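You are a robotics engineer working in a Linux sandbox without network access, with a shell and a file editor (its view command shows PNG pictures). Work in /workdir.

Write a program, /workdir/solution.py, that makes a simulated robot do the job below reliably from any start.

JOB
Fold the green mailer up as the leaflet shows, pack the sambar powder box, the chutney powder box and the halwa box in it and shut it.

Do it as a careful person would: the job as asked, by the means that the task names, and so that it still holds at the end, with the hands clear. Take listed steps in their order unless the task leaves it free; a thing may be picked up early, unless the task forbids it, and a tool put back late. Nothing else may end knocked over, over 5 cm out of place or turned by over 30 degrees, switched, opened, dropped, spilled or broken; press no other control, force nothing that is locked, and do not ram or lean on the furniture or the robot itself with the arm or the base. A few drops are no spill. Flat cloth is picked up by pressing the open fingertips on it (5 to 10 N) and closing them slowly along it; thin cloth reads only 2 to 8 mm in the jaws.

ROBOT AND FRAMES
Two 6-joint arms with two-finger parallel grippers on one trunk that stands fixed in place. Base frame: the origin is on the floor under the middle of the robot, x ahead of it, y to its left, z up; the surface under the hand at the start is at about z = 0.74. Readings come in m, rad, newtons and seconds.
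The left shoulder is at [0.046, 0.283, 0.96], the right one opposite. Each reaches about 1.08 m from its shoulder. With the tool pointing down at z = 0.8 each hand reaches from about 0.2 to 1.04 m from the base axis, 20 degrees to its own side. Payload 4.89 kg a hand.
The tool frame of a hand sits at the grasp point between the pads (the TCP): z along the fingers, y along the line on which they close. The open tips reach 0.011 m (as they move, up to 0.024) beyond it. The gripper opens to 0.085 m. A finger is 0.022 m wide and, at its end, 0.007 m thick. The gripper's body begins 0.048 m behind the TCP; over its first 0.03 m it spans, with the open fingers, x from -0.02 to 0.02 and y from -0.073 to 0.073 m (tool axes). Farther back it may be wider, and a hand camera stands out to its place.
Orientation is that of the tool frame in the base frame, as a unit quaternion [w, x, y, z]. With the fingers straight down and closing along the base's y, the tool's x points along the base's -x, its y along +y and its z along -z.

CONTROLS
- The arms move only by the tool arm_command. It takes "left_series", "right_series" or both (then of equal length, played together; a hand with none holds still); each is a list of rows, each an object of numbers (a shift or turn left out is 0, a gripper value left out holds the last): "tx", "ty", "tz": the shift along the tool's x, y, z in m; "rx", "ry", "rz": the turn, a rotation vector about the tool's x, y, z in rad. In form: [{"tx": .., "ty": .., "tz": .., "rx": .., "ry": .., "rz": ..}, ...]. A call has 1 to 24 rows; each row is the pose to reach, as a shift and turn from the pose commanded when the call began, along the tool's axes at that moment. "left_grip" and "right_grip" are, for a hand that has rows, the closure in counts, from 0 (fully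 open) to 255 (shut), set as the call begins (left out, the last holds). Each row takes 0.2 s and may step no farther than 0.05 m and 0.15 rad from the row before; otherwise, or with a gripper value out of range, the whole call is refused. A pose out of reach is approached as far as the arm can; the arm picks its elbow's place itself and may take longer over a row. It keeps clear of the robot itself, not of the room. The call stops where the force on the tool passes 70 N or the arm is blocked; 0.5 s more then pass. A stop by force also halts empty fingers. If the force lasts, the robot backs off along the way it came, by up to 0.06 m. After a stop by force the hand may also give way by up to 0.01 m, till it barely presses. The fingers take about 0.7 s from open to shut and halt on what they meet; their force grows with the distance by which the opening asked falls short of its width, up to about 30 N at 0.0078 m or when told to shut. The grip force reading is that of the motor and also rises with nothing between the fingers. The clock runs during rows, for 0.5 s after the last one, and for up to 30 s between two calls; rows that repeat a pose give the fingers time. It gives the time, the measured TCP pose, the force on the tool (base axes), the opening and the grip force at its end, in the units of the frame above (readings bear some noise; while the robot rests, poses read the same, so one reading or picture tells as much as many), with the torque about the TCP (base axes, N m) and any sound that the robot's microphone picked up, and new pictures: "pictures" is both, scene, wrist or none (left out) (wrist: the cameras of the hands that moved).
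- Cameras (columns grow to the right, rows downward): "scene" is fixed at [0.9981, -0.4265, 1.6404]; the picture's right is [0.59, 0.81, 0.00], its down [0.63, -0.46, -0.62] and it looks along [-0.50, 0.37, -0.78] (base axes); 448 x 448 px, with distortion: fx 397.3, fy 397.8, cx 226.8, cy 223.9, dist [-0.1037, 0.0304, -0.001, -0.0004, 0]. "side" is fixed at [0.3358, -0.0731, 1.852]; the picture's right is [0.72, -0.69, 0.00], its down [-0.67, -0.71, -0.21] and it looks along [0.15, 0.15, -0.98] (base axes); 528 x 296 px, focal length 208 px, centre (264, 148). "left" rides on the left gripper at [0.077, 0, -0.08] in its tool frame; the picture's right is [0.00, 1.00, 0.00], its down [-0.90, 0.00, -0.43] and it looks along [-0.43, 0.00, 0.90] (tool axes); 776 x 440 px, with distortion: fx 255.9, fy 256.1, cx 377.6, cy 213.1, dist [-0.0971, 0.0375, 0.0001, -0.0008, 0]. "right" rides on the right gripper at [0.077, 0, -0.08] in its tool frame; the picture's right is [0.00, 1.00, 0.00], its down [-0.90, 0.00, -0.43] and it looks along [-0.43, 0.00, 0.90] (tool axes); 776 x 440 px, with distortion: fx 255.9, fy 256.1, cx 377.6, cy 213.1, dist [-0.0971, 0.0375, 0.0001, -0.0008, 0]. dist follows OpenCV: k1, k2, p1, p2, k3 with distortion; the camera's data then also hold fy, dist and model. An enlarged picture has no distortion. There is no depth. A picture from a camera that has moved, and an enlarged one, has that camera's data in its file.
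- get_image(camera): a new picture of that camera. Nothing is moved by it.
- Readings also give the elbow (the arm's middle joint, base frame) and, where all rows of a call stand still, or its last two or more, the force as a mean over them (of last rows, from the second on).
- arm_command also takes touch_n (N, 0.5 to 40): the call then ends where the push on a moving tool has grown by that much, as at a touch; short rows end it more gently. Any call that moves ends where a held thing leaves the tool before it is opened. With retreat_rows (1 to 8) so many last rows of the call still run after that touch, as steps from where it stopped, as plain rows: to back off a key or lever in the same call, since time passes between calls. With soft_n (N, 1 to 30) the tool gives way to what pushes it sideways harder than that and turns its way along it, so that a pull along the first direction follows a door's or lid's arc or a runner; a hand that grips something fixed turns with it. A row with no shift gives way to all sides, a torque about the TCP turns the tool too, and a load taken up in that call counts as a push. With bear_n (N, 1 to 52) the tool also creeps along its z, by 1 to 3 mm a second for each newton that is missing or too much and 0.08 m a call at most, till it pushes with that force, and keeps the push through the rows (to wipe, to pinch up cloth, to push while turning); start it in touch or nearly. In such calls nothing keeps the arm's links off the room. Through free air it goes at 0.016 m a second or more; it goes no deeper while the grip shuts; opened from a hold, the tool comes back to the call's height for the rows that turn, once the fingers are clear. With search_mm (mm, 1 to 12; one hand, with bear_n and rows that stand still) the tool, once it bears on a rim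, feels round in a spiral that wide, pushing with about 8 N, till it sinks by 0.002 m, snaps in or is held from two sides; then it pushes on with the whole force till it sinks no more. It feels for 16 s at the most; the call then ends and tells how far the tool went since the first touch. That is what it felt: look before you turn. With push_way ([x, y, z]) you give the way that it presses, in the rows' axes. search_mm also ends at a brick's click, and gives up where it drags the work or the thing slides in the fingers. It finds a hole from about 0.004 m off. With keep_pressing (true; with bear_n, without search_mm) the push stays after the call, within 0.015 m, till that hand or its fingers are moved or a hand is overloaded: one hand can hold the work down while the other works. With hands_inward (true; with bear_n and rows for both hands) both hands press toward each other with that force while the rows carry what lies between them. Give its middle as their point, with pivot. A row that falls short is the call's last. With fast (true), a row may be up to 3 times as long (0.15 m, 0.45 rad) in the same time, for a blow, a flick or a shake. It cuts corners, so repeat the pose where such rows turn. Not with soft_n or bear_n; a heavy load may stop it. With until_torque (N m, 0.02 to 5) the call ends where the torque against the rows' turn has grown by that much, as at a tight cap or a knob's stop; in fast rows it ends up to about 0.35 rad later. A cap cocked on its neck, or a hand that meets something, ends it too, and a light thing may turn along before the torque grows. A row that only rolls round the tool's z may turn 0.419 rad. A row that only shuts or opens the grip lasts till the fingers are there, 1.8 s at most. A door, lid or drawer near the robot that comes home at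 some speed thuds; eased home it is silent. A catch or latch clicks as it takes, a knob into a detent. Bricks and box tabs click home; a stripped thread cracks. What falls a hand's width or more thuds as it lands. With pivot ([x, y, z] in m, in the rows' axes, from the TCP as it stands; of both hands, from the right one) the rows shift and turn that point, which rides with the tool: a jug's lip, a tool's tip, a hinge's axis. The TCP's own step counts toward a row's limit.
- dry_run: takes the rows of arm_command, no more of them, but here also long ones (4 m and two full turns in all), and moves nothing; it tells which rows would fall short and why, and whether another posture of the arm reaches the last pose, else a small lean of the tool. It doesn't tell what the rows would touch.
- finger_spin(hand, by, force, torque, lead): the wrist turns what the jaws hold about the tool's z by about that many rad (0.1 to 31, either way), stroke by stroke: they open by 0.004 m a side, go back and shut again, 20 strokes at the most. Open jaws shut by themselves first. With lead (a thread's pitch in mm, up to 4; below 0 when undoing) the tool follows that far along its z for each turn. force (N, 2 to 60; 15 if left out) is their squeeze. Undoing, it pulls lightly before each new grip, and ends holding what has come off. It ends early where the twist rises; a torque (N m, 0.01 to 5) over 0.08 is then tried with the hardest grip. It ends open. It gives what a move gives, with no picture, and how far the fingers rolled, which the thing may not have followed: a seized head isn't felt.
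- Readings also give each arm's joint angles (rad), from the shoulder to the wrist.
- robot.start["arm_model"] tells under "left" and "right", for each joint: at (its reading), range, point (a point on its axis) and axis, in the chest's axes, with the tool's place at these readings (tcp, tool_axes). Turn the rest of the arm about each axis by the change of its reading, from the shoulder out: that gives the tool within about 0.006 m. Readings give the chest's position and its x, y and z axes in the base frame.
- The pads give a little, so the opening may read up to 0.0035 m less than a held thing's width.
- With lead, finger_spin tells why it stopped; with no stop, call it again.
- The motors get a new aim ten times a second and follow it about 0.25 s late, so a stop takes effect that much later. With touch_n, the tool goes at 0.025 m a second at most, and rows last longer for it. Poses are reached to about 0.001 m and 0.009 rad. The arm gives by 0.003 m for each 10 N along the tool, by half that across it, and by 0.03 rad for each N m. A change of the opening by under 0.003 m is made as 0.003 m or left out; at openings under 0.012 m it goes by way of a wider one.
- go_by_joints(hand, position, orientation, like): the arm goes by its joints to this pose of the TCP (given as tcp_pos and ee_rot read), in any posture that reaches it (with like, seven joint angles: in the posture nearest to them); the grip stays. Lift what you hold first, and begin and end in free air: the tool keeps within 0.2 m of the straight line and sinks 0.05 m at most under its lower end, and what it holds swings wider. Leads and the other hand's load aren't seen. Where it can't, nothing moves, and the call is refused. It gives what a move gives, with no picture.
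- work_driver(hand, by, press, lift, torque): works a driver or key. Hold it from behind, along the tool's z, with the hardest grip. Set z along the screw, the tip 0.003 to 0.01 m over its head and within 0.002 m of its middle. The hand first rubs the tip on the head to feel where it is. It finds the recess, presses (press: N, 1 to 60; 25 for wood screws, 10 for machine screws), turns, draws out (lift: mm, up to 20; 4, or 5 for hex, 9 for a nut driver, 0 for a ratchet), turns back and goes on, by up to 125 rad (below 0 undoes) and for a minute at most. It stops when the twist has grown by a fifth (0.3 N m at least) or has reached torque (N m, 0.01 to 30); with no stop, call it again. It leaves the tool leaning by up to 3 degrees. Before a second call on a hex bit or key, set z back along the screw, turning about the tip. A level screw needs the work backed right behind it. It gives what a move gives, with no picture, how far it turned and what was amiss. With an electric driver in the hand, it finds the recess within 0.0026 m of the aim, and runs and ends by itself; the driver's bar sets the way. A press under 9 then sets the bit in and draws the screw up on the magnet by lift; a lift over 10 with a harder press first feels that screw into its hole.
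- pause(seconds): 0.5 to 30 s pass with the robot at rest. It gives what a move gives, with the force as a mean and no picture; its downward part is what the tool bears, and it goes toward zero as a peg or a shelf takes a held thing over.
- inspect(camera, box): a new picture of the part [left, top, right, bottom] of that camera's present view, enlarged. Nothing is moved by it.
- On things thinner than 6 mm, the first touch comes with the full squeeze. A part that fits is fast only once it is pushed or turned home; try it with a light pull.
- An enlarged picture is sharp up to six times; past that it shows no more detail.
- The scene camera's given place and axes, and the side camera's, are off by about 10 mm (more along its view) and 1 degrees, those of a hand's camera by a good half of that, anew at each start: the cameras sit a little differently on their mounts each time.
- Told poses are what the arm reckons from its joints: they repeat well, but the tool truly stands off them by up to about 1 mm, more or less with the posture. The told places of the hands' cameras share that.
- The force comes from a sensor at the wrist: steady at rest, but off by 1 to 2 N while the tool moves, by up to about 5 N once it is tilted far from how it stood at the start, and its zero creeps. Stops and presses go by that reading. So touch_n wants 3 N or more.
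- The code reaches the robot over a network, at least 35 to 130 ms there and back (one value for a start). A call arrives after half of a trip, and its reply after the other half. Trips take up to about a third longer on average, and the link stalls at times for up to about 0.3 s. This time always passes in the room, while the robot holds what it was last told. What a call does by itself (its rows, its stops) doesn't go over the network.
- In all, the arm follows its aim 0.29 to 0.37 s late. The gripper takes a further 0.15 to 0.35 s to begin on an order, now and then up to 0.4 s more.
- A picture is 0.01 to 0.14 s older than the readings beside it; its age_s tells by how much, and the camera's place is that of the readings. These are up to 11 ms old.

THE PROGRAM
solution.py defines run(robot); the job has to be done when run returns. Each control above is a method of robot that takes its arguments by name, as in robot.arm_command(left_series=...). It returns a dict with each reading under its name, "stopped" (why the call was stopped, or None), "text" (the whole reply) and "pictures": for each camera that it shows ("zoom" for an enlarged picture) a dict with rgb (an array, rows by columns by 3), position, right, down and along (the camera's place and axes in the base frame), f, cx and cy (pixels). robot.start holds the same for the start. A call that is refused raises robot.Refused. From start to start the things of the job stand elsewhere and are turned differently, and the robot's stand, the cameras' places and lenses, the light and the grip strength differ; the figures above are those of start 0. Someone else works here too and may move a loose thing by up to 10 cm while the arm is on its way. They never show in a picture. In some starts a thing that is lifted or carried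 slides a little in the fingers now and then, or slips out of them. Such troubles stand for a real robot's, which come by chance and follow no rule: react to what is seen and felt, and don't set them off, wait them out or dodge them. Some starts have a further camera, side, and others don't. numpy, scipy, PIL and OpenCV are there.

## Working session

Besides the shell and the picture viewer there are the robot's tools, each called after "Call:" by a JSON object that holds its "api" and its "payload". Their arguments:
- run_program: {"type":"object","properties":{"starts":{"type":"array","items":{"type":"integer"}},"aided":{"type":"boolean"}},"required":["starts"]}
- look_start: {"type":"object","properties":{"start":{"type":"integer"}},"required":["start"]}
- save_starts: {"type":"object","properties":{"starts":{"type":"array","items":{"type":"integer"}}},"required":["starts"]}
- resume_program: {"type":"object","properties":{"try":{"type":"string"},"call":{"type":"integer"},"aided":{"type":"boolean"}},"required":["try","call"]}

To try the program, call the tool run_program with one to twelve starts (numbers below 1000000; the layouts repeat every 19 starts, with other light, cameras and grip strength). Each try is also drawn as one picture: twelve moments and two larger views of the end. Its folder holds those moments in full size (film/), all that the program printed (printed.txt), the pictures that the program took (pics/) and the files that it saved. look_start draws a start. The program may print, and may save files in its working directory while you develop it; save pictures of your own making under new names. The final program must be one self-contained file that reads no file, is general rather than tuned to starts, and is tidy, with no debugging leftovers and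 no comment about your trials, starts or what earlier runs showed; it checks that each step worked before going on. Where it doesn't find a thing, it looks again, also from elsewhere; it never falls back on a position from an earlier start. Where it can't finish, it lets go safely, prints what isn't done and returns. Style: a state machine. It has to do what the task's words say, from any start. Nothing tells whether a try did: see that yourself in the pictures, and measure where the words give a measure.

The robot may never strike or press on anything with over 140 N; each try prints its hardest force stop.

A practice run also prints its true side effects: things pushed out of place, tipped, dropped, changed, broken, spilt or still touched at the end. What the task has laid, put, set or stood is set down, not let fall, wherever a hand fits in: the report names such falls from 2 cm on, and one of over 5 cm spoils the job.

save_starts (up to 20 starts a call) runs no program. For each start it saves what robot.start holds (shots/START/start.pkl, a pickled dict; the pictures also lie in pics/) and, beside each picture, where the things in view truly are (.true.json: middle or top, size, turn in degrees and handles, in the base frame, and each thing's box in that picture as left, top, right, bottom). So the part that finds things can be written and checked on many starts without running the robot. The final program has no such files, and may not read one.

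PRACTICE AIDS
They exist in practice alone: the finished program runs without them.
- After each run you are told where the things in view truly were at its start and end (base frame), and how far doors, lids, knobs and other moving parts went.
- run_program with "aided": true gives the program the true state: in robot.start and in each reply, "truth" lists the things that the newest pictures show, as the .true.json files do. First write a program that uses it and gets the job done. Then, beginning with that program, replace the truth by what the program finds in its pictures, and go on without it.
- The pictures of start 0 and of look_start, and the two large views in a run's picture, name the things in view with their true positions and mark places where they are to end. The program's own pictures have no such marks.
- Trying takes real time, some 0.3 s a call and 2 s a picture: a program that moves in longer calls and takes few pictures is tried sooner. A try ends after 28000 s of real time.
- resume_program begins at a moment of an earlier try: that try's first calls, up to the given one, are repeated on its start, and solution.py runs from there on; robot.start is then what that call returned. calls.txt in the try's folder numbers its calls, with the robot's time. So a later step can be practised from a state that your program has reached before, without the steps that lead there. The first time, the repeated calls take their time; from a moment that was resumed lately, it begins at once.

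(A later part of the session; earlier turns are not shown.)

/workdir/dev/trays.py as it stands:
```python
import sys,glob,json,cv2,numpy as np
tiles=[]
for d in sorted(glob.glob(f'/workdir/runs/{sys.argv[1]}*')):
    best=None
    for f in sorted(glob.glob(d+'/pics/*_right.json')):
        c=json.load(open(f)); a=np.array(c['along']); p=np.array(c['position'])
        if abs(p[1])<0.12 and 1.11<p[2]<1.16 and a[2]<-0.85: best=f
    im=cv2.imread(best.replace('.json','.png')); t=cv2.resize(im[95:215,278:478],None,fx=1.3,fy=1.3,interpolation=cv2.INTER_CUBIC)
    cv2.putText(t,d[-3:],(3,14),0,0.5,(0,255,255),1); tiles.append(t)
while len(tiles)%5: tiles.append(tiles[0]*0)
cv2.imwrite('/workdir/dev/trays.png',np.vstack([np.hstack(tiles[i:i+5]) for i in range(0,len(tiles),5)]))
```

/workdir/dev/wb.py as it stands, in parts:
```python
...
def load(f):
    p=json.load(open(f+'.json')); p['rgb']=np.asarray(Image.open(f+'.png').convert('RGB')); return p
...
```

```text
truly, at the end (base frame, m): green mailer middle [0.463, 0.003, 0.741], turned -91.0 degrees; sambar powder box middle [0.467, 0.056, 0.753], turned -180.0 degrees; green mailer inside top [0.467, 0.003, 0.743], turned -91.0 degrees; chutney powder box middle [0.468, -0.053, 0.753], turned -176.0 degrees; halwa box middle [0.462, 0.002, 0.753], turned 180.0 degrees; green mailer left wall top middle [0.464, 0.108, 0.804], turned to 93.3 degrees (shut 90.0, open 0.0); green mailer right wall top middle [0.462, -0.102, 0.804], turned to 92.7 degrees (shut 90.0, open 0.0); green mailer left front ear middle [0.43, 0.108, 0.772], turned to 89.5 degrees (shut 90.0, open 0.0); green mailer left lid wing middle [0.464, 0.098, 0.779], turned to 94.7 degrees (shut 90.0, open 0.0); green mailer right front ear middle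 [0.428, -0.102, 0.772], turned to 89.5 degrees (shut 90.0, open 0.0); green mailer right lid wing middle [0.462, -0.092, 0.779], turned to 94.9 degrees (shut 90.0, open 0.0); green mailer left outer wall middle [0.464, 0.111, 0.773], turned to 89.6 degrees (shut 90.0, open 0.0); green mailer lid middle [0.463, 0.003, 0.802], turned to 91.1 degrees (shut 90.0, open 0.0); green mailer left inner wall middle [0.464, 0.104, 0.773], turned to 86.0 degrees (shut 90.0, open 0.0); green mailer right outer wall middle [0.462, -0.106, 0.773], turned to 89.6 degrees (shut 90.0, open 0.0); green mailer right inner wall middle [0.462, -0.099, 0.773], turned to 86.6 degrees (shut 90.0, open 0.0)
truly, parts that move: green mailer left front ear turns from 90 (shut) to 0 (open) degrees: -0 at the start, -27 to 150.3 on the way, 89.5 at the end; green mailer front wall turns from 90 (shut) to 0 (open) degrees: 0 at the start, 0 to 146.1 on the way, 89.2 at the end; green mailer left wall top turns from 90 (shut) to 0 (open) degrees: 0 at the start, -0.2 to 99.4 on the way, 93.3 at the end; green mailer left outer wall turns from 90 (shut) to 0 (open) degrees: -0 at the start, -0.1 to 90.4 on the way, 89.6 at the end; green mailer left inner wall turns from 90 (shut) to 0 (open) degrees: 0 at the start, 0 to 110.1 on the way, 86 at the end; green mailer right lid wing turns from 90 (shut) to 0 (open) degrees: 0 at the start, -0.1 to 161.7 on the way, 94.9 at the end; green mailer right back ear turns from 90 (shut) to 0 (open) degrees: 0 at the start, -11.2 to 148.3 on the way, 89.5 at the end; green mailer lid turns from 90 (shut) to 0 (open) degrees: -0 at the start, -6.8 to 91.1 on the way, 91.1 at the end
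The mailer is folded, packed and shut.

start 423: the program ran to its end; ended at 739 s after 407 calls; force stops 0; side effects: none; picture: runs/088_start423/film.png
truly, at the start (base frame, m): green mailer middle [0.387, 0.007, 0.741], turned -92.0 degrees; sambar powder box middle [0.532, 0.44, 0.75], turned 75.0 degrees; green mailer inside top [0.391, 0.007, 0.743], turned -92.0 degrees; chutney powder box middle [0.54, 0.324, 0.75], turned 85.0 degrees; halwa box middle [0.378, -0.364, 0.75], turned -172.0 degrees; green mailer right lid wing middle [0.565, -0.121, 0.741], turned to 0.0 degrees (shut 90.0, open 0.0); green mailer right back ear middle [0.472, -0.128, 0.741], turned to 0.0 degrees (shut 90.0, open 0.0); green mailer lid middle [0.569, 0.0, 0.741], turned to -0.0 degrees (shut 90.0, open 0.0); green mailer right outer wall middle [0.381, -0.133, 0.741], turned to -0.0 degrees (shut 90.0, open 0.0); green mailer right wall top middle [0.38, -0.168, 0.741], turned to 0.0 degrees (shut 90.0, open 0.0); green mailer right inner wall middle [0.379, -0.202, 0.741], turned to 0.0 degrees (shut 90.0, open 0.0); green mailer back wall middle [0.479, 0.003, 0.741], turned to -0.0 degrees (shut 90.0, open 0.0); green mailer tuck flap middle [0.656, -0.004, 0.741], turned to -0.0 degrees (shut 90.0, open 0.0); green mailer left lid wing middle [0.575, 0.12, 0.741], turned to 0.0 degrees (shut 90.0, open 0.0); green mailer right front ear middle [0.291, -0.121, 0.741], turned to -0.0 degrees (shut 90.0, open 0.0); green mailer left back ear middle [0.483, 0.135, 0.741], turned to 0.0 degrees (shut 90.0, open 0.0)
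truly, at the end (base frame, m): green mailer middle [0.463, 0.002, 0.741], turned -89.0 degrees; sambar powder box middle [0.468, 0.061, 0.753], turned 176.0 degrees; green mailer inside top [0.467, 0.002, 0.743], turned -89.0 degrees; chutney powder box middle [0.47, -0.056, 0.753], turned -174.0 degrees; halwa box middle [0.464, 0.002, 0.753], turned -179.0 degrees; green mailer left wall top middle [0.46, 0.107, 0.804], turned to 93.0 degrees (shut 90.0, open 0.0); green mailer right wall top middle [0.465, -0.104, 0.804], turned to 93.6 degrees (shut 90.0, open 0.0); green mailer left front ear middle [0.426, 0.106, 0.772], turned to 89.5 degrees (shut 90.0, open 0.0); green mailer left lid wing middle [0.461, 0.096, 0.779], turned to 95.9 degrees (shut 90.0, open 0.0); green mailer right front ear middle [0.431, -0.104, 0.772], turned to 89.5 degrees (shut 90.0, open 0.0); green mailer right lid wing middle [0.465, -0.094, 0.779], turned to 93.4 degrees (shut 90.0, open 0.0); green mailer left outer wall middle [0.46, 0.11, 0.773], turned to 89.6 degrees (shut 90.0, open 0.0); green mailer left inner wall middle [0.46, 0.103, 0.773], turned to 86.3 degrees (shut 90.0, open 0.0); green mailer right outer wall middle [0.465, -0.107, 0.773], turned to 89.6 degrees (shut 90.0, open 0.0); green mailer lid middle [0.463, 0.002, 0.802], turned to 91.1 degrees (shut 90.0, open 0.0); green mailer right inner wall middle [0.465, -0.1, 0.773], turned to 85.8 degrees (shut 90.0, open 0.0)
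truly, parts that move: green mailer right lid wing turns from 90 (shut) to 0 (open) degrees: 0 at the start, 0 to 159.8 on the way, 93.4 at the end; green mailer right back ear turns from 90 (shut) to 0 (open) degrees: 0 at the start, -11.6 to 147.1 on the way, 89.5 at the end; green mailer lid turns from 90 (shut) to 0 (open) degrees: -0 at the start, -0 to 91.1 on the way, 91.1 at the end; green mailer right outer wall turns from 90 (shut) to 0 (open) degrees: -0 at the start, -0 to 90.4 on the way, 89.6 at the end; green mailer right wall top turns from 90 (shut) to 0 (open) degrees: 0 at the start, -0.1 to 94.7 on the way, 93.6 at the end; green mailer right inner wall turns from 90 (shut) to 0 (open) degrees: 0 at the start, 0 to 103.8 on the way, 85.8 at the end; green mailer back wall turns from 90 (shut) to 0 (open) degrees: -0 at the start, -0.1 to 148 on the way, 91.2 at the end; green mailer tuck flap turns from 90 (shut) to 0 (open) degrees: -0 at the start, -0 to 109.2 on the way, 88.5 at the end
The mailer is folded, packed and shut.
```

```bash
cd /workdir && python dev/trays.py 088 && ls runs/088_start414/film | tail -4 && python - <<'E'
import glob,cv2,numpy as np
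tiles=[]
for d in sorted(glob.glob('/workdir/runs/088_*')):
    f=sorted(glob.glob(d+'/pics/*_right.png'))[-1]
    im=cv2.imread(f); t=cv2.resize(im,None,fx=0.5,fy=0.5,interpolation=cv2.INTER_AREA)
    cv2.putText(t,d[-3:],(3,14),0,0.5,(0,255,255),1); tiles.append(t)
cv2.imwrite('/workdir/dev/ends.png',np.vstack([np.hstack(tiles[i:i+4]) for i in range(0,12,4)]))
E
```

```text
08_416s.png
09_516s.png
10_674s.png
11_741s.png
```

View /workdir/dev/trays.png

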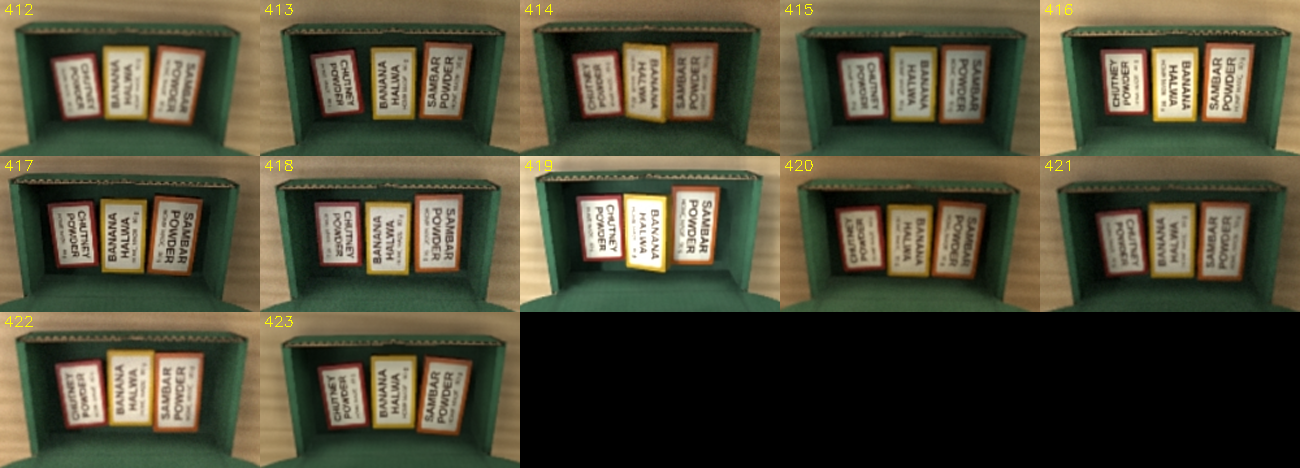

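View /workdir/dev/ends.png

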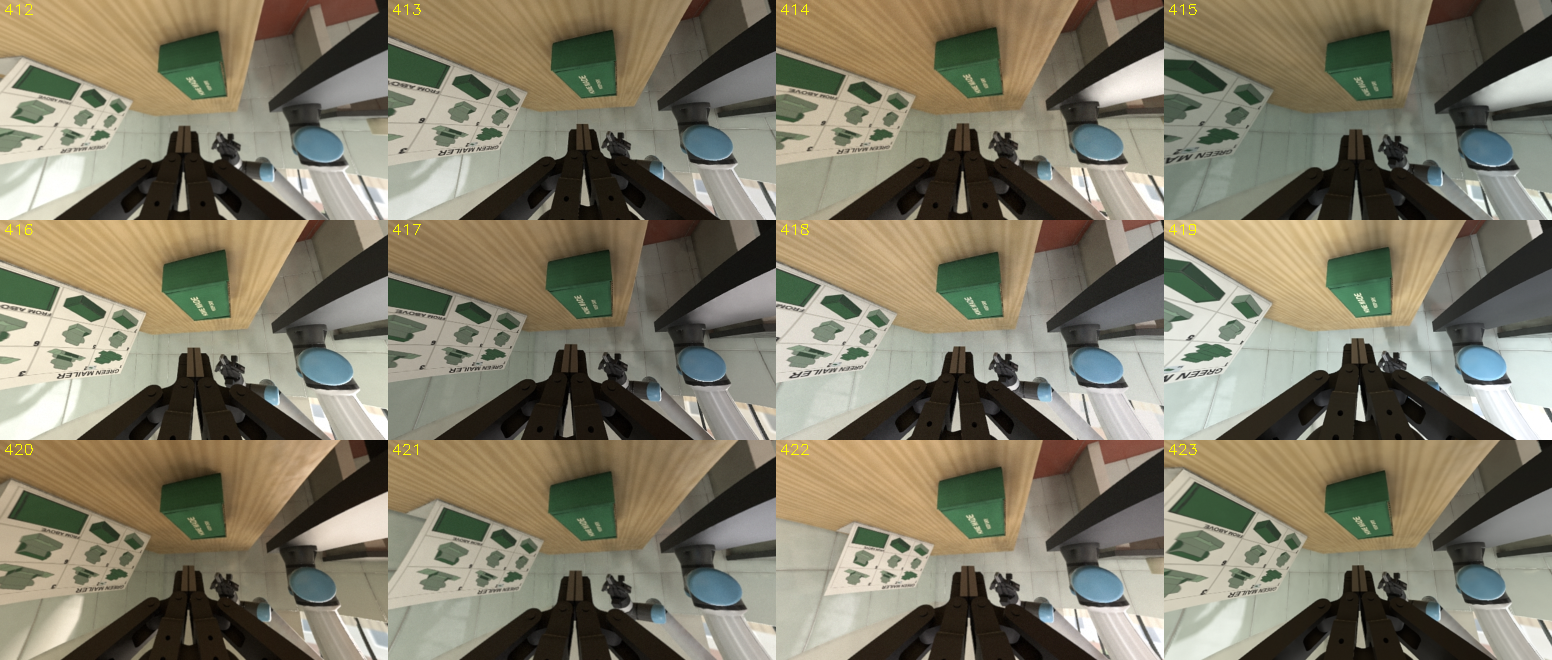

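View /workdir/runs/088_start420/film.png

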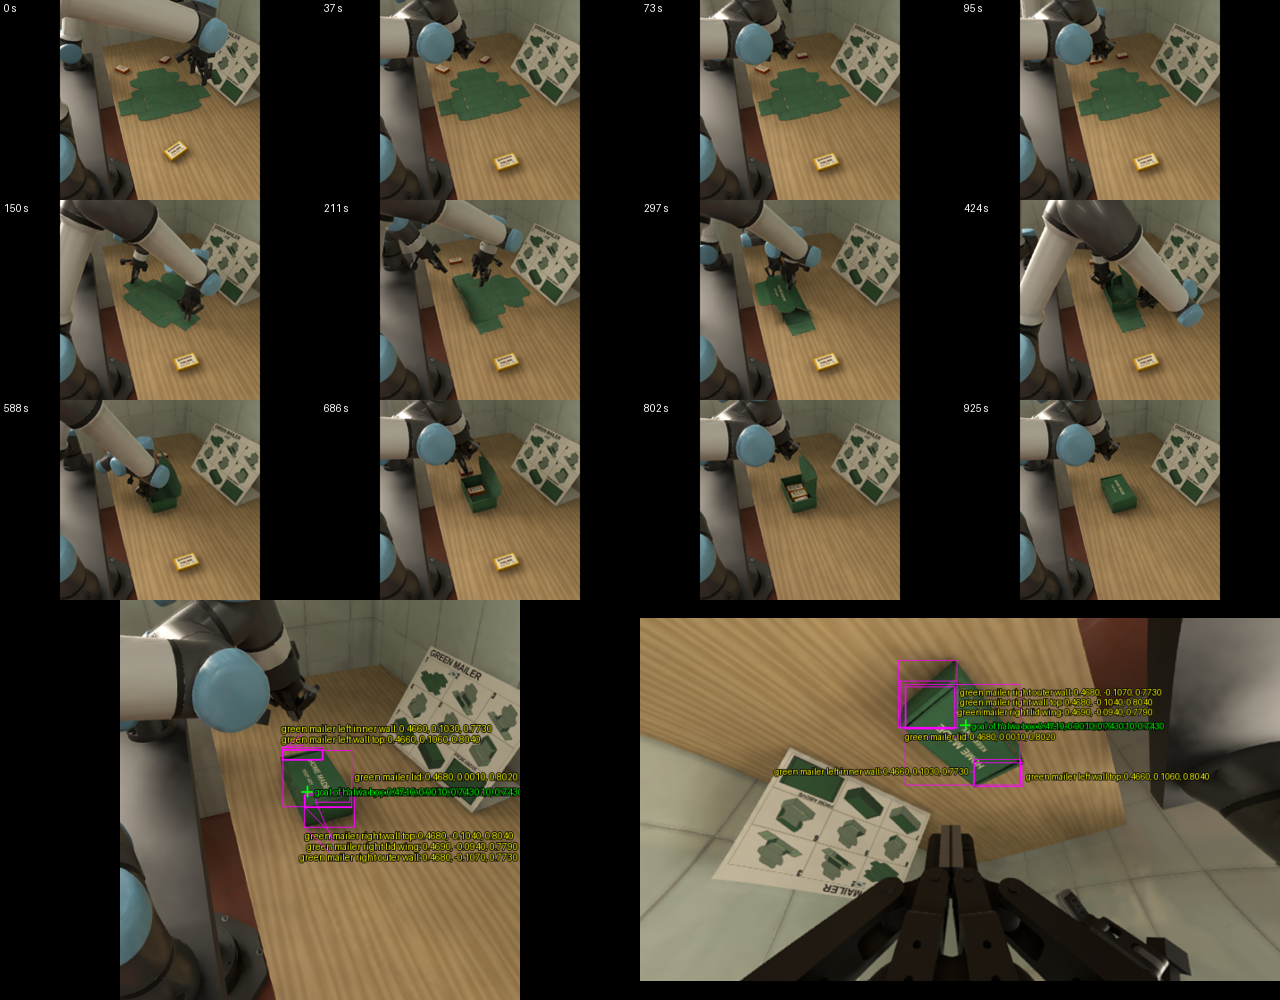

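```bash
cd /workdir && cat src/00_head.py src/10_geometry.py | sed -n 1,120p; cat dev/harness.py | head -80; cat dev/mk.sh dev/out.sh
```

```text
"""Folds the green mailer, packs the three boxes into it and shuts it.

The hand cameras are calibrated on the flat blank. After each step a model of the
mailer is fitted to their pictures, which gives its place and its crease angles;
a step whose result falls short is done again.
"""
from collections import Counter
from contextlib import suppress
from functools import cached_property

import cv2
import numpy as np
from scipy.ndimage import map_coordinates
from scipy.spatial.transform import Rotation


class Trouble(Exception):
    """A step cannot go on."""
# ---------------------------------------------------------------- geometry

HANDS = ("left", "right")
DOWN = np.diag([-1.0, 1.0, -1.0])       # fingers down, camera towards the robot
UP = np.array([0.0, 0.0, 1.0])
TABLE_Z = 0.74
OPEN = 85.0                             # mm between the pads
PAD_HALF_WIDTH = 11.0
PAD_THICKNESS = 7.5


def sin(degrees):
    return np.sin(np.radians(degrees))


def cos(degrees):
    return np.cos(np.radians(degrees))


def wrap(degrees, middle=0.0):
    return (degrees - middle + 180.0) % 360.0 - 180.0 + middle


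def unit(vector):
    vector = np.asarray(vector, float)
    return vector / np.linalg.norm(vector, axis=-1, keepdims=True)


def span(first, last, step):
    return np.linspace(first, last, max(2, int(np.ceil(abs(last - first) / step)) + 1))


def turn(axis, degrees):
    """Rotation matrix about 'x', 'y', 'z' or a unit vector."""
    if isinstance(axis, str):
        axis = np.eye(3)["xyz".index(axis)]
    return cv2.Rodrigues(np.radians(degrees) * np.asarray(axis, float))[0]


def attitude(camera=-90.0, lean=0.0, towards=0.0):
    """Tool axes: the camera stands at one bearing, the hand leans towards another."""
    return turn((-sin(towards), cos(towards), 0.0), lean) @ turn("z", camera + 180.0) @ DOWN


def tip_reach(gap):
    """How far the fingertips stand beyond the TCP at this opening, in mm."""
    return np.sqrt(57.5 ** 2 - (gap / 2 - 5.7) ** 2) - 33.2


def tip(gap=0.0, x=0.0, y=0.0):
    """A point of the tool, level with the fingertips, in mm."""
    return np.array([x, y, tip_reach(gap)])


def leading_corner(axes, direction, gap=0.0):
    """The point of the fingertips that goes first along a direction."""
    local = np.clip(4 * axes.T @ direction, -1, 1)
    return tip(gap, PAD_HALF_WIDTH * local[0], (gap / 2 + PAD_THICKNESS) * local[1])


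class Frame:
    """A place on the table; points in it are in mm above the table top."""

    def __init__(self, x, y, yaw):
        self.x, self.y, self.yaw = float(x), float(y), float(yaw)
        self.origin = np.array([x, y, TABLE_Z])
        self.axes = turn("z", yaw)

    def to_base(self, points):
        return self.origin + np.asarray(points, float) @ self.axes.T / 1000.0

    def from_base(self, points):
        return (np.asarray(points, float) - self.origin) @ self.axes * 1000.0

    def moved(self, x, y, yaw=0.0):
        """This frame shifted along its own axes and turned."""
        return Frame(*self.to_base((x, y, 0.0))[:2], self.yaw + yaw)

    def is_near(self, goal, mm, degrees):
        return np.linalg.norm(self.from_base(goal.origin)) < mm and abs(wrap(goal.yaw - self.yaw)) < degrees

    def way_to(self, goal):
        """Frames that lead to another one in small steps."""
        shift, swing = self.from_base(goal.origin)[:2], wrap(goal.yaw - self.yaw)
        shares = span(0.0, 1.0, 1 / max(abs(swing) / 4, np.linalg.norm(shift) / 15, 1))[1:]
        return [self.moved(*shift * share, swing * share) for share in shares]

    def pose(self, point, axes, tool_point=None):
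        """The TCP pose that puts a point of the tool (default: the shut tips) at a point."""
        tool_point = tip() if tool_point is None else tool_point
        return self.to_base(np.asarray(point, float) - axes @ tool_point), self.axes @ axes


# ---------------------------------------------------------------- the mailer and the boxes

CARD = 3.0
HALF_LENGTH, HALF_WIDTH, HEIGHT = 108.3, 60.4, 63.0
EAR_X, WING_X = 104.8, 97.0
LID_Y, TUCK_Y, END_Y = 123.4, 241.0, 297.5
TOP_X, INNER_X, END_X = 171.4, 178.1, 237.5
SIDES = {"left": -1, "right": 1}
MIDDLE = np.array([0.0, 50.0, 0.0])     # middle of the flat blank
import glob, pickle, time, json, os
for _f in sorted(glob.glob('/workdir/src/*.py')): exec(compile(open(_f).read(),_f,'exec'))
np.set_printoptions(precision=1,suppress=True,linewidth=220)
TN={'front wall':'front','back wall':'back','lid':'lid','tuck flap':'tuck'}
TC={'front':(0,-91.8),'back':(0,92),'lid':(0,182.3),'tuck':(0,269.1)}
for _s,_k in SIDES.items():
    for a,b,c in (('front ear','front ear',(132,-90.8)),('back ear','back ear',(132,90.7)),('lid wing','wing',(120.5,183.3)),('outer wall','outer',(140,0)),('wall top','top',(174.9,0)),('inner wall','inner',(209.2,0))):
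        TN[f'{_s} {a}']=f'{_s} {b}'; TC[f'{_s} {b}']=(_k*c[0],c[1])
def short(n): return ''.join(w[0] for w in n.split()).upper() if ' ' in n else n
class Spy:
    """counts calls, keeps the truth"""
    def __init__(s,robot,n0=0):
        s.r=robot; s.last={}; s.fresh={}; s.start=robot.start; s.Refused=robot.Refused; s.n=n0; s.T={}; s.ALL={}; s.ang={}; s.take(robot.start); s.t0=time.time(); s.quiet=True; s.terse=n0>=110
    def take(s,r):
        s.last={**s.last,**r}
        if r.get('truth'):
            s.T={t['name']:t for t in r['truth']}
            s.ALL.update(s.T)
            s.fresh={TN[t['name'][13:]]:t['now'] for t in r['truth'] if 'now' in t}
            s.ang.update(s.fresh)
    def __getattr__(s,k):
        f=getattr(s.r,k)
        def g(**kw):
            r=f(**kw); s.n+=1; s.take(r)
            if r.get('stopped') and 'touch_n' not in kw and not ('left the tool' in r['stopped'] and s.quiet): print('  !! call',s.n,r['stopped'][:260])
            for h in HANDS:
                q=r.get(h+'_joint angles')
                if q and h+'_series' in kw and (abs(q[6])>2.95 or q[3]<0.25 or q[3]>2.75 or q[4]<-1.05 or q[4]>4.65 or abs(q[5]-1.57)>1.3): print('  jj call',s.n,h,q)
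            for l in r.get('text','').split('\n'):
                if 'short' in l or 'sound' in l or 'click' in l or 'thud' in l or 'heard' in l: print('  ~~ call',s.n,l[:200])
            return r
        return g
    def frame(s):
        m=s.T['green mailer']; A=[(0,0)]; B=[m['centre'][:2]]
        for n,t in s.T.items():
            if 'now' not in t: continue
            k=TN[n[13:]]; ch=[]; c=k
            while c!='base': ch.append(c); c=PANELS[c][0]
            if all(c in s.fresh for c in ch):
                A.append(on_panel(s.fresh,k,*TC[k],1.5)[0][:2]/1000); B.append(t['centre'][:2])
        A=np.array(A);B=np.array(B)
        if len(A)<3: return Frame(*m['centre'][:2],m['yaw'])
        a=A-A.mean(0);b=B-B.mean(0)
        th=np.degrees(np.arctan2((a[:,0]*b[:,1]-a[:,1]*b[:,0]).sum(),(a*b).sum()))
        return Frame(*(B.mean(0)-turn('z',th)[:2,:2]@A.mean(0)),th)
    def log(s,tag='',fr=None,keys=None):
        if not s.T or 'green mailer' not in s.T: print(f'[{s.n}]',tag); return
        f=s.frame(); fr=fr or f; r=s.last
        F=' '.join(f"{h[0].upper()}{fr.axes.T@np.array(r[h+'_contact_force'])}" for h in HANDS if h+'_contact_force' in r)
        an=' '.join(f'{short(k)}={v:.0f}' for k,v in sorted(s.fresh.items()) if abs(v)>=1.6 and not (k.split()[-1] in ('outer','top','inner') and keys is None and s.terse) and not ('ear' in k and (86<v<92 or -11<v<0)) and (keys is None or any(q in k for q in keys)))
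        m=s.T['green mailer']
        print(f'[{s.n}] {tag} | {F} | d{fr.from_base(f.origin)[:2]} {wrap(f.yaw-fr.yaw):.1f} t{m["tilt"]} | {an}')
def dev(robot,n0=0,state=None,cheat=False):
    R=Spy(robot,n0); R.terse=False
    if 'left_tcp_pos' not in R.start: R.start=R.pause(seconds=0.5)
    class Dev(Job):
        def note(s,t):
            R.terse=len(s.locked)>=10
            if s.frame is None: print(t)
            else: R.log(t,s.frame)
        def views(s,*hands):
            s.arms.rest(); out=[]; fresh={}; T={}
            for h in hands:
                p=s.arms.picture(h); v=View(p,s.mounts[h],s.gains[h]); v.hand=h; v.n=R.n; v.pic=p; out.append(v)
                fresh.update(getattr(R,'fresh',{})); T.update(R.T)
            R.fresh=fresh; R.T=T
            if len(hands)==1 and s.frame and len(s.locked)>=10: pickle.dump(dict(pics=[(v.hand,v.pic) for v in out],mounts=s.mounts,T=R.T,frame=vars(s.frame)),open(f'box{R.n:03d}.pkl','wb'))
            return out
        def dump(s,views,**k):
            pickle.dump(dict(pics=[(v.hand,v.pic) for v in views],mounts=s.mounts,T=R.T,ang=dict(R.ang),**k),open(f'look{R.n:03d}.pkl','wb'))
        def measure(s,views):
            before=(vars(s.frame),dict(s.angles),set(s.locked)); unsure=dict(s.unsure); ok=super().measure(views)
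            tf=R.frame() if 'green mailer' in R.T else None
            s.dump(views,before=before,unsure=unsure,tf=tf and vars(tf))
            o=' '.join(f"{short(k)}={v:.0f}"+(f"({R.fresh[k]:.0f})" if k in getattr(R,'fresh',{}) and abs(v-R.fresh[k])>1.5 else '' if k in getattr(R,'fresh',{}) else '?') for k,v in s.angles.items() if k not in s.locked)
            e=f'err{s.frame.from_base(tf.origin)[:2]} {wrap(tf.yaw-s.frame.yaw):.1f}' if tf else ''
            print(f"[{R.n}] look{len(views)} {'' if ok else 'FAILED'} q{LAST[0]:.2f} {s.frame.x:.3f} {s.frame.y:.3f} {s.frame.yaw:.0f} {e} {o}")
            if cheat and tf: s.frame=tf; s.angles.update({k:v for k,v in R.fresh.items() if k in s.angles}); ok=True
            return ok
        def save(s,name):
#!/bin/bash
cat > /workdir/solution.py <<EOT
exec(open('/workdir/dev/harness.py').read())
$(cat /workdir/dev/$1.py)
EOT
#!/bin/bash
d=$(ls -d /workdir/runs/${3:-}* | tail -1); echo $d; cut -c1-${2:-200} $d/log.txt | head -${1:-120}
```

```bash
cd /workdir && python - <<'E'
import glob,json,numpy as np,cv2
rows=[]
for d in ['088_start414','087_start1067','088_start419','087_start1092']:
    t=[]
    for f in sorted(glob.glob(f'runs/{d}/pics/*_right.json')):
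        c=json.load(open(f)); a=np.array(c['along']); p=np.array(c['position'])
        if abs(p[1])<0.12 and 1.11<p[2]<1.16 and a[2]<-0.85:
            im=cv2.imread(f.replace('.json','.png')); x=cv2.resize(im[95:215,278:478],None,fx=1.7,fy=1.7,interpolation=cv2.INTER_CUBIC)
            cv2.putText(x,d[-3:]+' '+f.split('/')[-1][:3],(3,14),0,0.5,(0,255,255),1); t.append(x)
    t=t[-4:]
    while len(t)<4: t.insert(0,t[0]*0)
    rows.append(np.hstack(t))
cv2.imwrite('dev/seq.png',np.vstack(rows))
E
```

```text
(no output)
```

View /workdir/dev/seq.png

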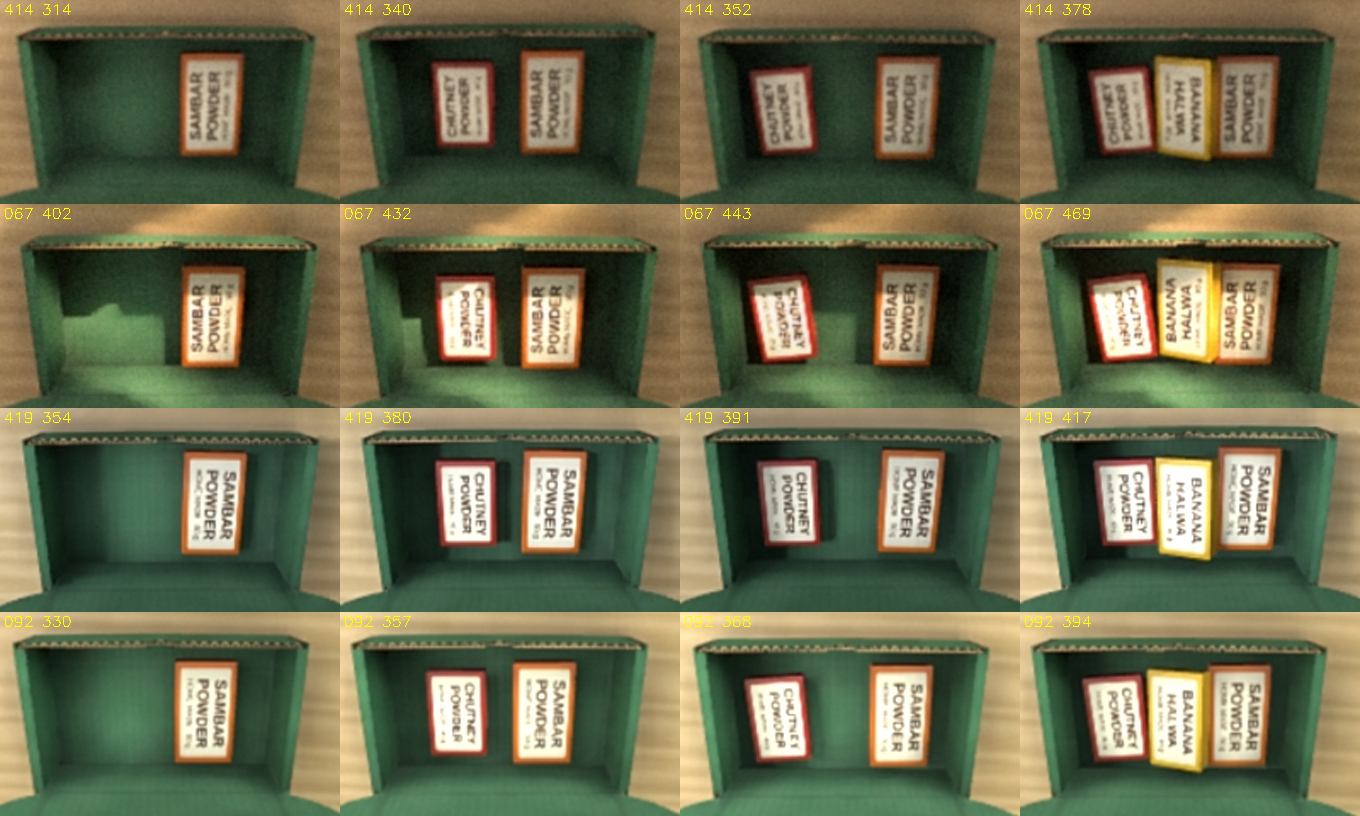

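```bash
cd /workdir && sed -n 338,352p runs/088_start414/calls.txt | cut -c1-260; echo; sed -n 430,443p runs/087_start1067/calls.txt | cut -c1-260; echo; grep -n "BOXES =" -A3 src/10_geometry.py; cat src/20_arms.py; sed -n 1,90p src/40_hands.py
```

```text
338 596.1 s pause
339 596.2 s get_image
340 601.8 s arm_command
341 604.4 s arm_command
342 611.0 s pause
343 613.1 s arm_command
344 614.7 s arm_command
345 615.8 s arm_command
346 619.2 s arm_command
347 620.4 s pause
348 620.5 s get_image
349 620.6 s get_image
350 624.0 s arm_command
351 625.7 s arm_command
352 626.8 s pause

430 766.2 s arm_command
431 772.8 s pause
432 775.0 s arm_command
433 776.3 s arm_command
434 777.7 s arm_command
435 781.1 s arm_command
436 782.1 s pause
437 782.2 s get_image
438 782.3 s get_image
439 785.8 s arm_command
440 787.5 s arm_command
441 788.5 s pause
442 789.5 s arm_command
443 790.6 s pause

105:BOXES = {"sambar": (90.0, 52.0), "chutney": (75.0, 50.0), "halwa": (85.0, 50.0)}
106-BOX_HEIGHT = 20.0
107-
108-
# ---------------------------------------------------------------- the arms

ROLL_MIDDLE = {"left": -30.0, "right": 30.0}     # middle of each wrist's travel, degrees
FREE_FORCE = 2.5                                 # N; under it a hand counts as touching nothing


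def split_attitude(hand, axes):
    """(lean vector, roll about the upright) of a tool, in radians."""
    pivot = np.cross((0.0, 0.0, -1.0), axes[:, 2])
    size = np.linalg.norm(pivot)
    lean = pivot * np.arctan2(size, -axes[2, 2]) / max(size, 1e-12)
    flat = Rotation.from_rotvec(-lean).as_matrix() @ axes @ DOWN
    roll = wrap(np.degrees(np.arctan2(flat[1, 0], flat[0, 0])), ROLL_MIDDLE[hand])
    return np.array([lean[0], lean[1], np.radians(roll)])


def arm_span(hand, pose):
    """The distance from shoulder to wrist that a pose takes; the elbow folds no closer than 0.15 m."""
    place, axes = pose
    wrist = place - 0.242 * axes[:, 2] - (0.06, -0.42 * SIDES[hand], 0.96)
    bearing = np.arctan2(wrist[1], wrist[0]) - SIDES[hand] * np.arcsin(min(0.134 / np.hypot(*wrist[:2]), 1.0))
    across = np.array([-np.sin(bearing), np.cos(bearing), 0.0])
    return np.linalg.norm(wrist - (wrist @ across) * across - 0.1 * unit(np.cross(axes[:, 2], across)))


def join_attitude(parts):
    lean = Rotation.from_rotvec([parts[0], parts[1], 0.0]).as_matrix()
    return lean @ turn("z", np.degrees(parts[2])) @ DOWN


class Arms:
    """Both arms: poses go in, rows go out, and the pose last commanded is kept."""

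    def __init__(self, robot):
        self.robot = robot
        self.reading = robot.start
        self.aim = {hand: self.pose(hand) for hand in HANDS}
        self.loaded = dict.fromkeys(HANDS, False)
        self.carrying = {}
        self.clicks = 0

    def pose(self, hand):
        w, x, y, z = self.reading[f"{hand}_ee_rot"]
        return np.array(self.reading[f"{hand}_tcp_pos"]), Rotation.from_quat([x, y, z, w]).as_matrix()

    def force(self, hand):
        return np.array(self.reading[f"{hand}_contact_force"])

    def gap(self, hand):
        return self.reading[f"{hand}_finger_gap"] * 1000.0

    def take(self, reading):
        self.reading = reading
        self.clicks += sum(line.count("click") for line in reading["text"].splitlines() if line.startswith("heard"))

    def picture(self, camera):
        return self.robot.get_image(camera=camera)["pictures"][camera]

    def rest(self, seconds=0.5):
        self.take(self.robot.pause(seconds=seconds))

    def plan(self, ways, step):
        """The ways through the poses, cut into steps that one row may take; the hands keep in step."""
        plans, last = {hand: [] for hand in ways}, dict(self.aim)
        for index in range(max(map(len, ways.values()))):
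            legs, count = {}, 1
            for hand, poses in ways.items():
                (p0, r0), (p1, r1) = last[hand], poses[min(index, len(poses) - 1)]
                a0, a1 = split_attitude(hand, r0), split_attitude(hand, r1)
                swing = np.hypot(np.linalg.norm((a1 - a0)[:2]), a1[2] - a0[2])
                count = max(count, int(np.ceil(max(np.linalg.norm(p1 - p0) / step, swing / 0.12))))
                legs[hand], last[hand] = (p0, p1, a0, a1), (p1, r1)
            for hand, (p0, p1, a0, a1) in legs.items():
                plans[hand] += [(p0 + (p1 - p0) * share, join_attitude(a0 + (a1 - a0) * share))
                                for share in np.arange(1, count + 1) / count]
        return plans

    def move(self, ways, gap=None, step=0.045, **options):
        """Take each hand through its poses; gives the reason of a stop, or None."""
        for hand in ways:
            if np.linalg.norm(self.force(hand)) < FREE_FORCE and not self.loaded[hand]:
                self.aim[hand] = self.pose(hand)
        plans = self.plan(ways, step)
        length = len(plans[hand])
        for first in range(0, length, 24):
            part = {hand: rows[first:first + 24] for hand, rows in plans.items()}
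            call = dict(options)
            for hand, rows in part.items():
                call[f"{hand}_series"] = [self.row(hand, pose) for pose in rows]
                if gap is not None and first == 0:
                    call[f"{hand}_grip"] = grip_counts(gap)
            self.take(self.robot.arm_command(**call))
            stopped = self.reading["stopped"]
            self.aim.update({hand: rows[-1] for hand, rows in part.items()})
            if stopped:
                self.aim = {hand: self.pose(hand) for hand in HANDS}
            if stopped and "left the tool" in stopped and not self.carrying:
                rest = {hand: self.remaining(hand, rows, first) for hand, rows in plans.items()}
                return self.move(rest, None, step, **options)
            if stopped:
                return stopped
            if any(map(self.falls_short, ways)):
                self.aim = {hand: self.pose(hand) for hand in HANDS}
                raise Trouble("a pose is out of reach")
        return None

    def falls_short(self, hand):
        return np.linalg.norm(self.pose(hand)[0] - self.aim[hand][0]) > 0.015 + np.linalg.norm(self.force(hand)) / 1200

    def remaining(self, hand, rows, first):
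        """The rows that lie beyond the one at which the hand stands."""
        place, axes = self.aim[hand]
        away = [np.linalg.norm(p - place) + 0.05 * np.linalg.norm(r - axes) for p, r in rows[first:first + 24]]
        return rows[min(first + int(np.argmin(away)) + 1, len(rows) - 1):]

    def row(self, hand, pose):
        place, axes = self.aim[hand]
        numbers = np.r_[axes.T @ (pose[0] - place), Rotation.from_matrix(axes.T @ pose[1]).as_rotvec()]
        return dict(zip(("tx", "ty", "tz", "rx", "ry", "rz"), map(float, numbers)))

    def go(self, hand, poses, gap=None, **options):
        return self.move({hand: poses}, gap, **options)

    def shift(self, hand, vector, **options):
        place, axes = self.aim[hand]
        return self.go(hand, [(place + vector, axes)], **options)

    def grip(self, hand, gap):
        self.go(hand, [self.aim[hand]], gap)


def grip_counts(gap):
    return int(np.clip(round(255 * (1 - gap / OPEN)), 0, 255))
# ---------------------------------------------------------------- looking and holding

STIFFNESS = 2.3                         # N for each mm that a hand is held off its aim
CAMERA_PLACE = np.array([0.077, 0.0, -0.08])    # in the tool's frame
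SURE, SEEN = 0.75, 0.45                 # shares of the model's edges that are found in the pictures
# bearing, elevation and distance of the hand cameras; the low ones show a gap under the lid
HIGH_STANDS = ((130.0, 50.0, 0.43), (105.0, 58.0, 0.45), (145.0, 60.0, 0.4))
LOW_STANDS = ((108.0, 26.0, 0.36), (95.0, 32.0, 0.38), (120.0, 40.0, 0.4))


def other(hand):
    return "left" if hand == "right" else "right"


def looking_at(target, bearing, elevation, distance):
    """The hand's pose that has its camera look at a point (base frame), clear of the fingers."""
    axes = attitude(bearing, 78.0 - elevation, bearing)
    away = np.array([cos(elevation) * cos(bearing), cos(elevation) * sin(bearing), sin(elevation)])
    return target + distance * away - axes @ CAMERA_PLACE, axes


def drawn_back(pose, by):
    """A pose moved back along its fingers."""
    return pose[0] - by * pose[1][:, 2], pose[1]


class Hands:
    """What is known of the scene, and the moves that all steps share, told in the mailer's frame."""

    def __init__(self, arms):
        self.arms = arms
        self.mounts = {hand: np.zeros(6) for hand in HANDS}
        self.gains = {hand: np.ones(3) for hand in HANDS}
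        self.frame = None
        self.holder = None
        self.angles = {}
        self.unsure = {}
        self.locked = set()
        self.boxes = {}
        self.astray = set()
        self.table = None

    def pose(self, point, axes, tool_point=None):
        return self.frame.pose(point, axes, tool_point)

    def where(self, hand, tool_point):
        place, axes = self.arms.pose(hand)
        return self.frame.from_base(place + axes @ tool_point / 1000.0)

    def push(self, hand):
        """The force with which a hand pushes."""
        return -self.frame.axes.T @ self.arms.force(hand)

    def spot(self, name, x, y, **angles):
        return on_panel({**self.angles, **angles}, name, x, y)[0]

    def angle(self, name):
        return self.angles.get(name, 0.0)

    def slope(self):
        """The angle through which the lid has come from lying flat."""
        return self.angle("back") + self.angle("lid")

    def shift(self, hand, vector, **options):
        return self.arms.shift(hand, self.frame.axes @ vector / 1000.0, **options)

    def follow(self, hand, poses, gap=None, **options):
        self.follow_all({hand: poses}, gap, **options)

    def follow_all(self, ways, gap=None, **options):
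        stopped = self.arms.move(ways, gap, **options)
        if stopped:
            raise Trouble(f"a move was stopped ({stopped})")

    def over(self, hand, pose, height):
        """The way to a pose that goes up, across at a height (mm) and down."""
        (here, axes), level = self.arms.aim[hand], TABLE_Z + height / 1000.0
        way = [(np.r_[here[:2], level], axes)] if here[2] < level else []
        return way + ([(np.r_[pose[0][:2], level], pose[1])] if pose[0][2] < level else []) + [pose]

    def reach(self, hand, pose, gap=None, height=130.0):
        self.follow(hand, self.over(hand, pose, height), gap)

    def views(self, *hands):
        self.arms.rest()
        return [View(self.arms.picture(hand), self.mounts[hand], self.gains[hand]) for hand in hands]

    def views_from(self, poses, height=200.0):
        self.follow_all({hand: self.over(hand, pose, height) for hand, pose in poses.items()}, 0.0)
        return self.views(*poses)
```

```bash
cd /workdir && sed -n 80,140p dev/harness.py; ls dev | head -100; grep -n "def fit_box" -B2 -A75 src/30_seeing.py
```

```text
        def save(s,name):
            pickle.dump(dict(frame=s.frame and vars(s.frame),angles=s.angles,locked=s.locked,boxes={k:vars(b) for k,b in s.boxes.items()},table=s.table and vars(s.table),mounts=s.mounts,unsure=s.unsure,astray=s.astray,state=name),open(f'state{R.n:03d}.pkl','wb'))
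        def load(s,path):
            d=pickle.load(open(path,'rb')); F=lambda v:Frame(v['x'],v['y'],v['yaw'])
            s.frame=F(d['frame']); s.angles=d['angles']; s.locked=d['locked']; s.boxes={k:F(b) for k,b in d['boxes'].items()}; s.mounts=d['mounts']; s.unsure=d['unsure'] if isinstance(d.get('unsure'),dict) else dict.fromkeys(d.get('unsure',()),0.); s.astray=d.get('astray',set())
            s.table=Table.__new__(Table); vars(s.table).update(d['table']); return d['state']
        def see_tray(s):
            r=super().see_tray(); s.truth_boxes(); return r
        def truth_boxes(s):
            print('   ',*[f"{n} {s.frame.from_base(t['centre'])} {wrap(2*(t['yaw']+90-s.frame.yaw))/2:.0f} t{t.get('tilt')}" for n in BOXES for k,t in R.ALL.items() if k.startswith(n)])
        def pic(s,box=(100,120,370,390),cam='scene'): R.inspect(camera=cam,box=list(box))
    def wrapstate(name):
        def f(s):
            print(f'== {name} at call {R.n}, {R.last.get("time",0):.0f} s'); s.save(name)
            if name in getattr(s,'stop',()): raise SystemExit
            return getattr(Job,name)(s)
        setattr(Dev,name,f)
    for n in STATES: wrapstate(n)
    class DevArms(Arms):
        def move(s,ways,*a,**k):
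            r=super().move(ways,*a,**k)
            for h in ways:
                p,ax=s.pose(h); e=np.linalg.norm(p-s.aim[h][0])*1000; f=np.linalg.norm(s.force(h)); er=np.degrees(Rotation.from_matrix(ax.T@s.aim[h][1]).magnitude())
                if e>3+f/1.5 or er>2+f/8: print(f'  SHORT call {R.n} {h} {e:.0f} mm {er:.0f} deg',R.last[h+'_joint angles'])
            return r
    j=Dev(DevArms(R))
    if state: j.first=j.load(glob.glob(f'/workdir/runs/{state}*/state{n0:03d}.pkl')[0])
    return R,j
LAST=[0]
_fit=fit_shape
def fit_shape(*a,**k):
    r=_fit(*a,**k); LAST[0]=r[1]; return r
def guarded(f):
    def run(robot):
        import sys,traceback; out=sys.stdout; sys.stdout=open('log.txt','w',buffering=1)
        try: f(robot)
        except SystemExit: print('EXIT')
        except Trouble as e:
            import traceback; print('TROUBLE',e,[f'{x.name}:{x.lineno}' for x in traceback.extract_tb(e.__traceback__)][2:])
        except Exception: print(traceback.format_exc()[-700:])
        sys.stdout.close(); sys.stdout=out
    return run
__pycache__
build.py
cam.py
cand_080.py
cand_087.py
casts.py
ed.py
ends.png
ev.py
final.py
good_054.py
good_062.py
good_072.py
harness.py
lib0.py
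mk.sh
mode
n0
off.py
out.sh
peek.py
peek2.py
peek3.py
scan.py
seq.png
show.py
smoke.py
sum.py
t1.py
t2.py
t3.py
t4.py
t5.py
t6.py
t7.py
t8.py
trays.png
trays.py
v.png
wb.py
wb0.py
273-
274-
275:def fit_box(view, name, near, height=BOX_HEIGHT, reach=12.0, swing=90.0, size=1.0):
276-    """The best place of a box close to a frame, and how clearly it shows (0: not at all)."""
277-    hue = np.array([cos(BORDER_HUES[name]), sin(BORDER_HUES[name])])
278-    best = np.array([near.x, near.y, near.yaw])
279-    for reach, step, swing, notch in ((reach, 3.0, swing, 9.0), (3.0, 1.0, 6.0, 2.0), (0.8, 0.4, 1.5, 0.5)):
280-        shifts = span(-reach, reach, step) / 1000.0
281-        places = best + grid(shifts, shifts, span(-swing, swing, notch)).reshape(-1, 3)
282-        contrasts = border_contrasts(view, name, places, height, size)
283-        index = np.argmax(np.sqrt((contrasts @ hue).clip(0)).sum(-1))
284-        best, sides = places[index], contrasts[index]
285-    seen = np.degrees(np.arctan2(*sides.sum(0)[::-1]))
286-    its_colour = min(BORDER_HUES, key=lambda key: abs(BORDER_HUES[key] - seen)) == name
287-    return Frame(*best), np.sort(sides @ hue)[:2].clip(0).prod() ** 0.5 * its_colour
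288-
289-
290-def pale_patches(view, count):
291-    """The middles of the label-sized patches that stand out most by being pale."""
292-    cells = grid(np.arange(0.15, 1.05, 0.004), np.arange(-0.8, 0.8, 0.004), [TABLE_Z + BOX_HEIGHT / 1000.0])[:, :, 0]
293-    rgb = view.colours(cells)
294-    warmth = chroma(rgb).sum(-1).clip(0.0, 1.2)
295-    label = cv2.blur((~is_robot(rgb) & (greenness(rgb) < GREEN)).astype(np.float32), (9, 9)) > 0.7
296-    contrast = (cv2.blur(warmth, (25, 25)) - cv2.blur(warmth, (9, 9))) * label
297-    peaks = np.argwhere((contrast > 0.03) & (contrast == cv2.dilate(contrast, np.ones((13, 13)))))
298-    return [Frame(*cells[row, column, :2], 0.0) for row, column in sorted(peaks, key=lambda peak: -contrast[tuple(peak)])[:count]]
299-
300-
301-def search_boxes(views, names, guesses=None, heights=(BOX_HEIGHT,), reach=12.0):
302-    """name: frame, for those of the boxes that the pictures show, near the guesses or anywhere on the table."""
303-    fits = [(name, *fit_box(view, name, patch, height, reach))
304-            for view in views for patch in guesses or pale_patches(view, 6) for name in names for height in heights]
305-    found = {}
306-    for name, box, contrast in sorted(fits, key=lambda fit: -fit[2]):
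307-        if contrast > CLEAR and name not in found and not any(box.is_near(one, 35.0, 360.0) for one in found.values()):
308-            found[name] = box
309-    return found
310-
311-
312-# ---------------------------------------------------------------- the table
313-
314-WORKING_HALF_WIDTH = 0.375              # m to each side in which no box may stand while the mailer is folded
315-
316-
317-class Table:
318-    """A map of the table top: where it ends, and where the leaflet's stand takes up room."""
319-
320-    STEP = 0.005
321-
322-    def __init__(self, views, frame, boxes):
323-        self.xs, self.ys = np.arange(0.15, 1.05, self.STEP), np.arange(-0.6, 0.6, self.STEP)
324-        self.cells = grid(self.xs, self.ys, [TABLE_Z])[:, :, 0]
325-        from_blank = self.from_blank(frame)
326-        top = (from_blank < 0.008) | (self.from_boxes(boxes) < 0.06)
327-        for view in views:
328-            rgb = view.colours(self.cells)
329-            plain = ~is_robot(rgb) & (greenness(rgb) < 0.0)
330-            beside = plain & (from_blank > 0.01) & (from_blank < 0.06)
331-            if beside.any():
332-                red, yellow = np.moveaxis(chroma(rgb) - np.median(chroma(rgb[beside]), 0), -1, 0)
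333-                wood = plain & (red + yellow > -0.12) & (np.abs(red - yellow) < 0.2)
334-                top |= cv2.medianBlur(wood.astype(np.uint8), 5) > 0
335-        self.top = cv2.morphologyEx(top.astype(np.uint8), cv2.MORPH_CLOSE, np.ones((5, 5))) > 0
336-        middle = np.searchsorted(self.xs, frame.to_base(MIDDLE)[0])
337-        on_top = self.top[:middle, np.abs(self.ys) < 0.4].mean(1) > 0.6
338-        self.near = self.xs[middle - np.argmin(np.r_[on_top[::-1], False])]
339-        self.far = self.xs[middle - 1 + np.argmin(np.pad(self.top[middle:], ((0, 1), (0, 0))), 0)]
340-
341-    def distance_to(self, mask):
342-        return cv2.distanceTransform((~mask).astype(np.uint8), cv2.DIST_L2, 5) * self.STEP
343-
344-    def from_blank(self, frame):
345-        spot = np.clip(frame.from_base(self.cells)[..., :2] + CHART_ORIGIN, 0, CHART_SIZE - 1).astype(int)
346-        return self.distance_to(CHARTS.any(0)[spot[..., 1], spot[..., 0]])
347-
348-    def from_boxes(self, boxes):
349-        distances = [np.linalg.norm(self.cells - box.origin, axis=-1) for box in boxes]
350-        return np.min([np.ones(self.cells.shape[:2]), *distances], 0)
```

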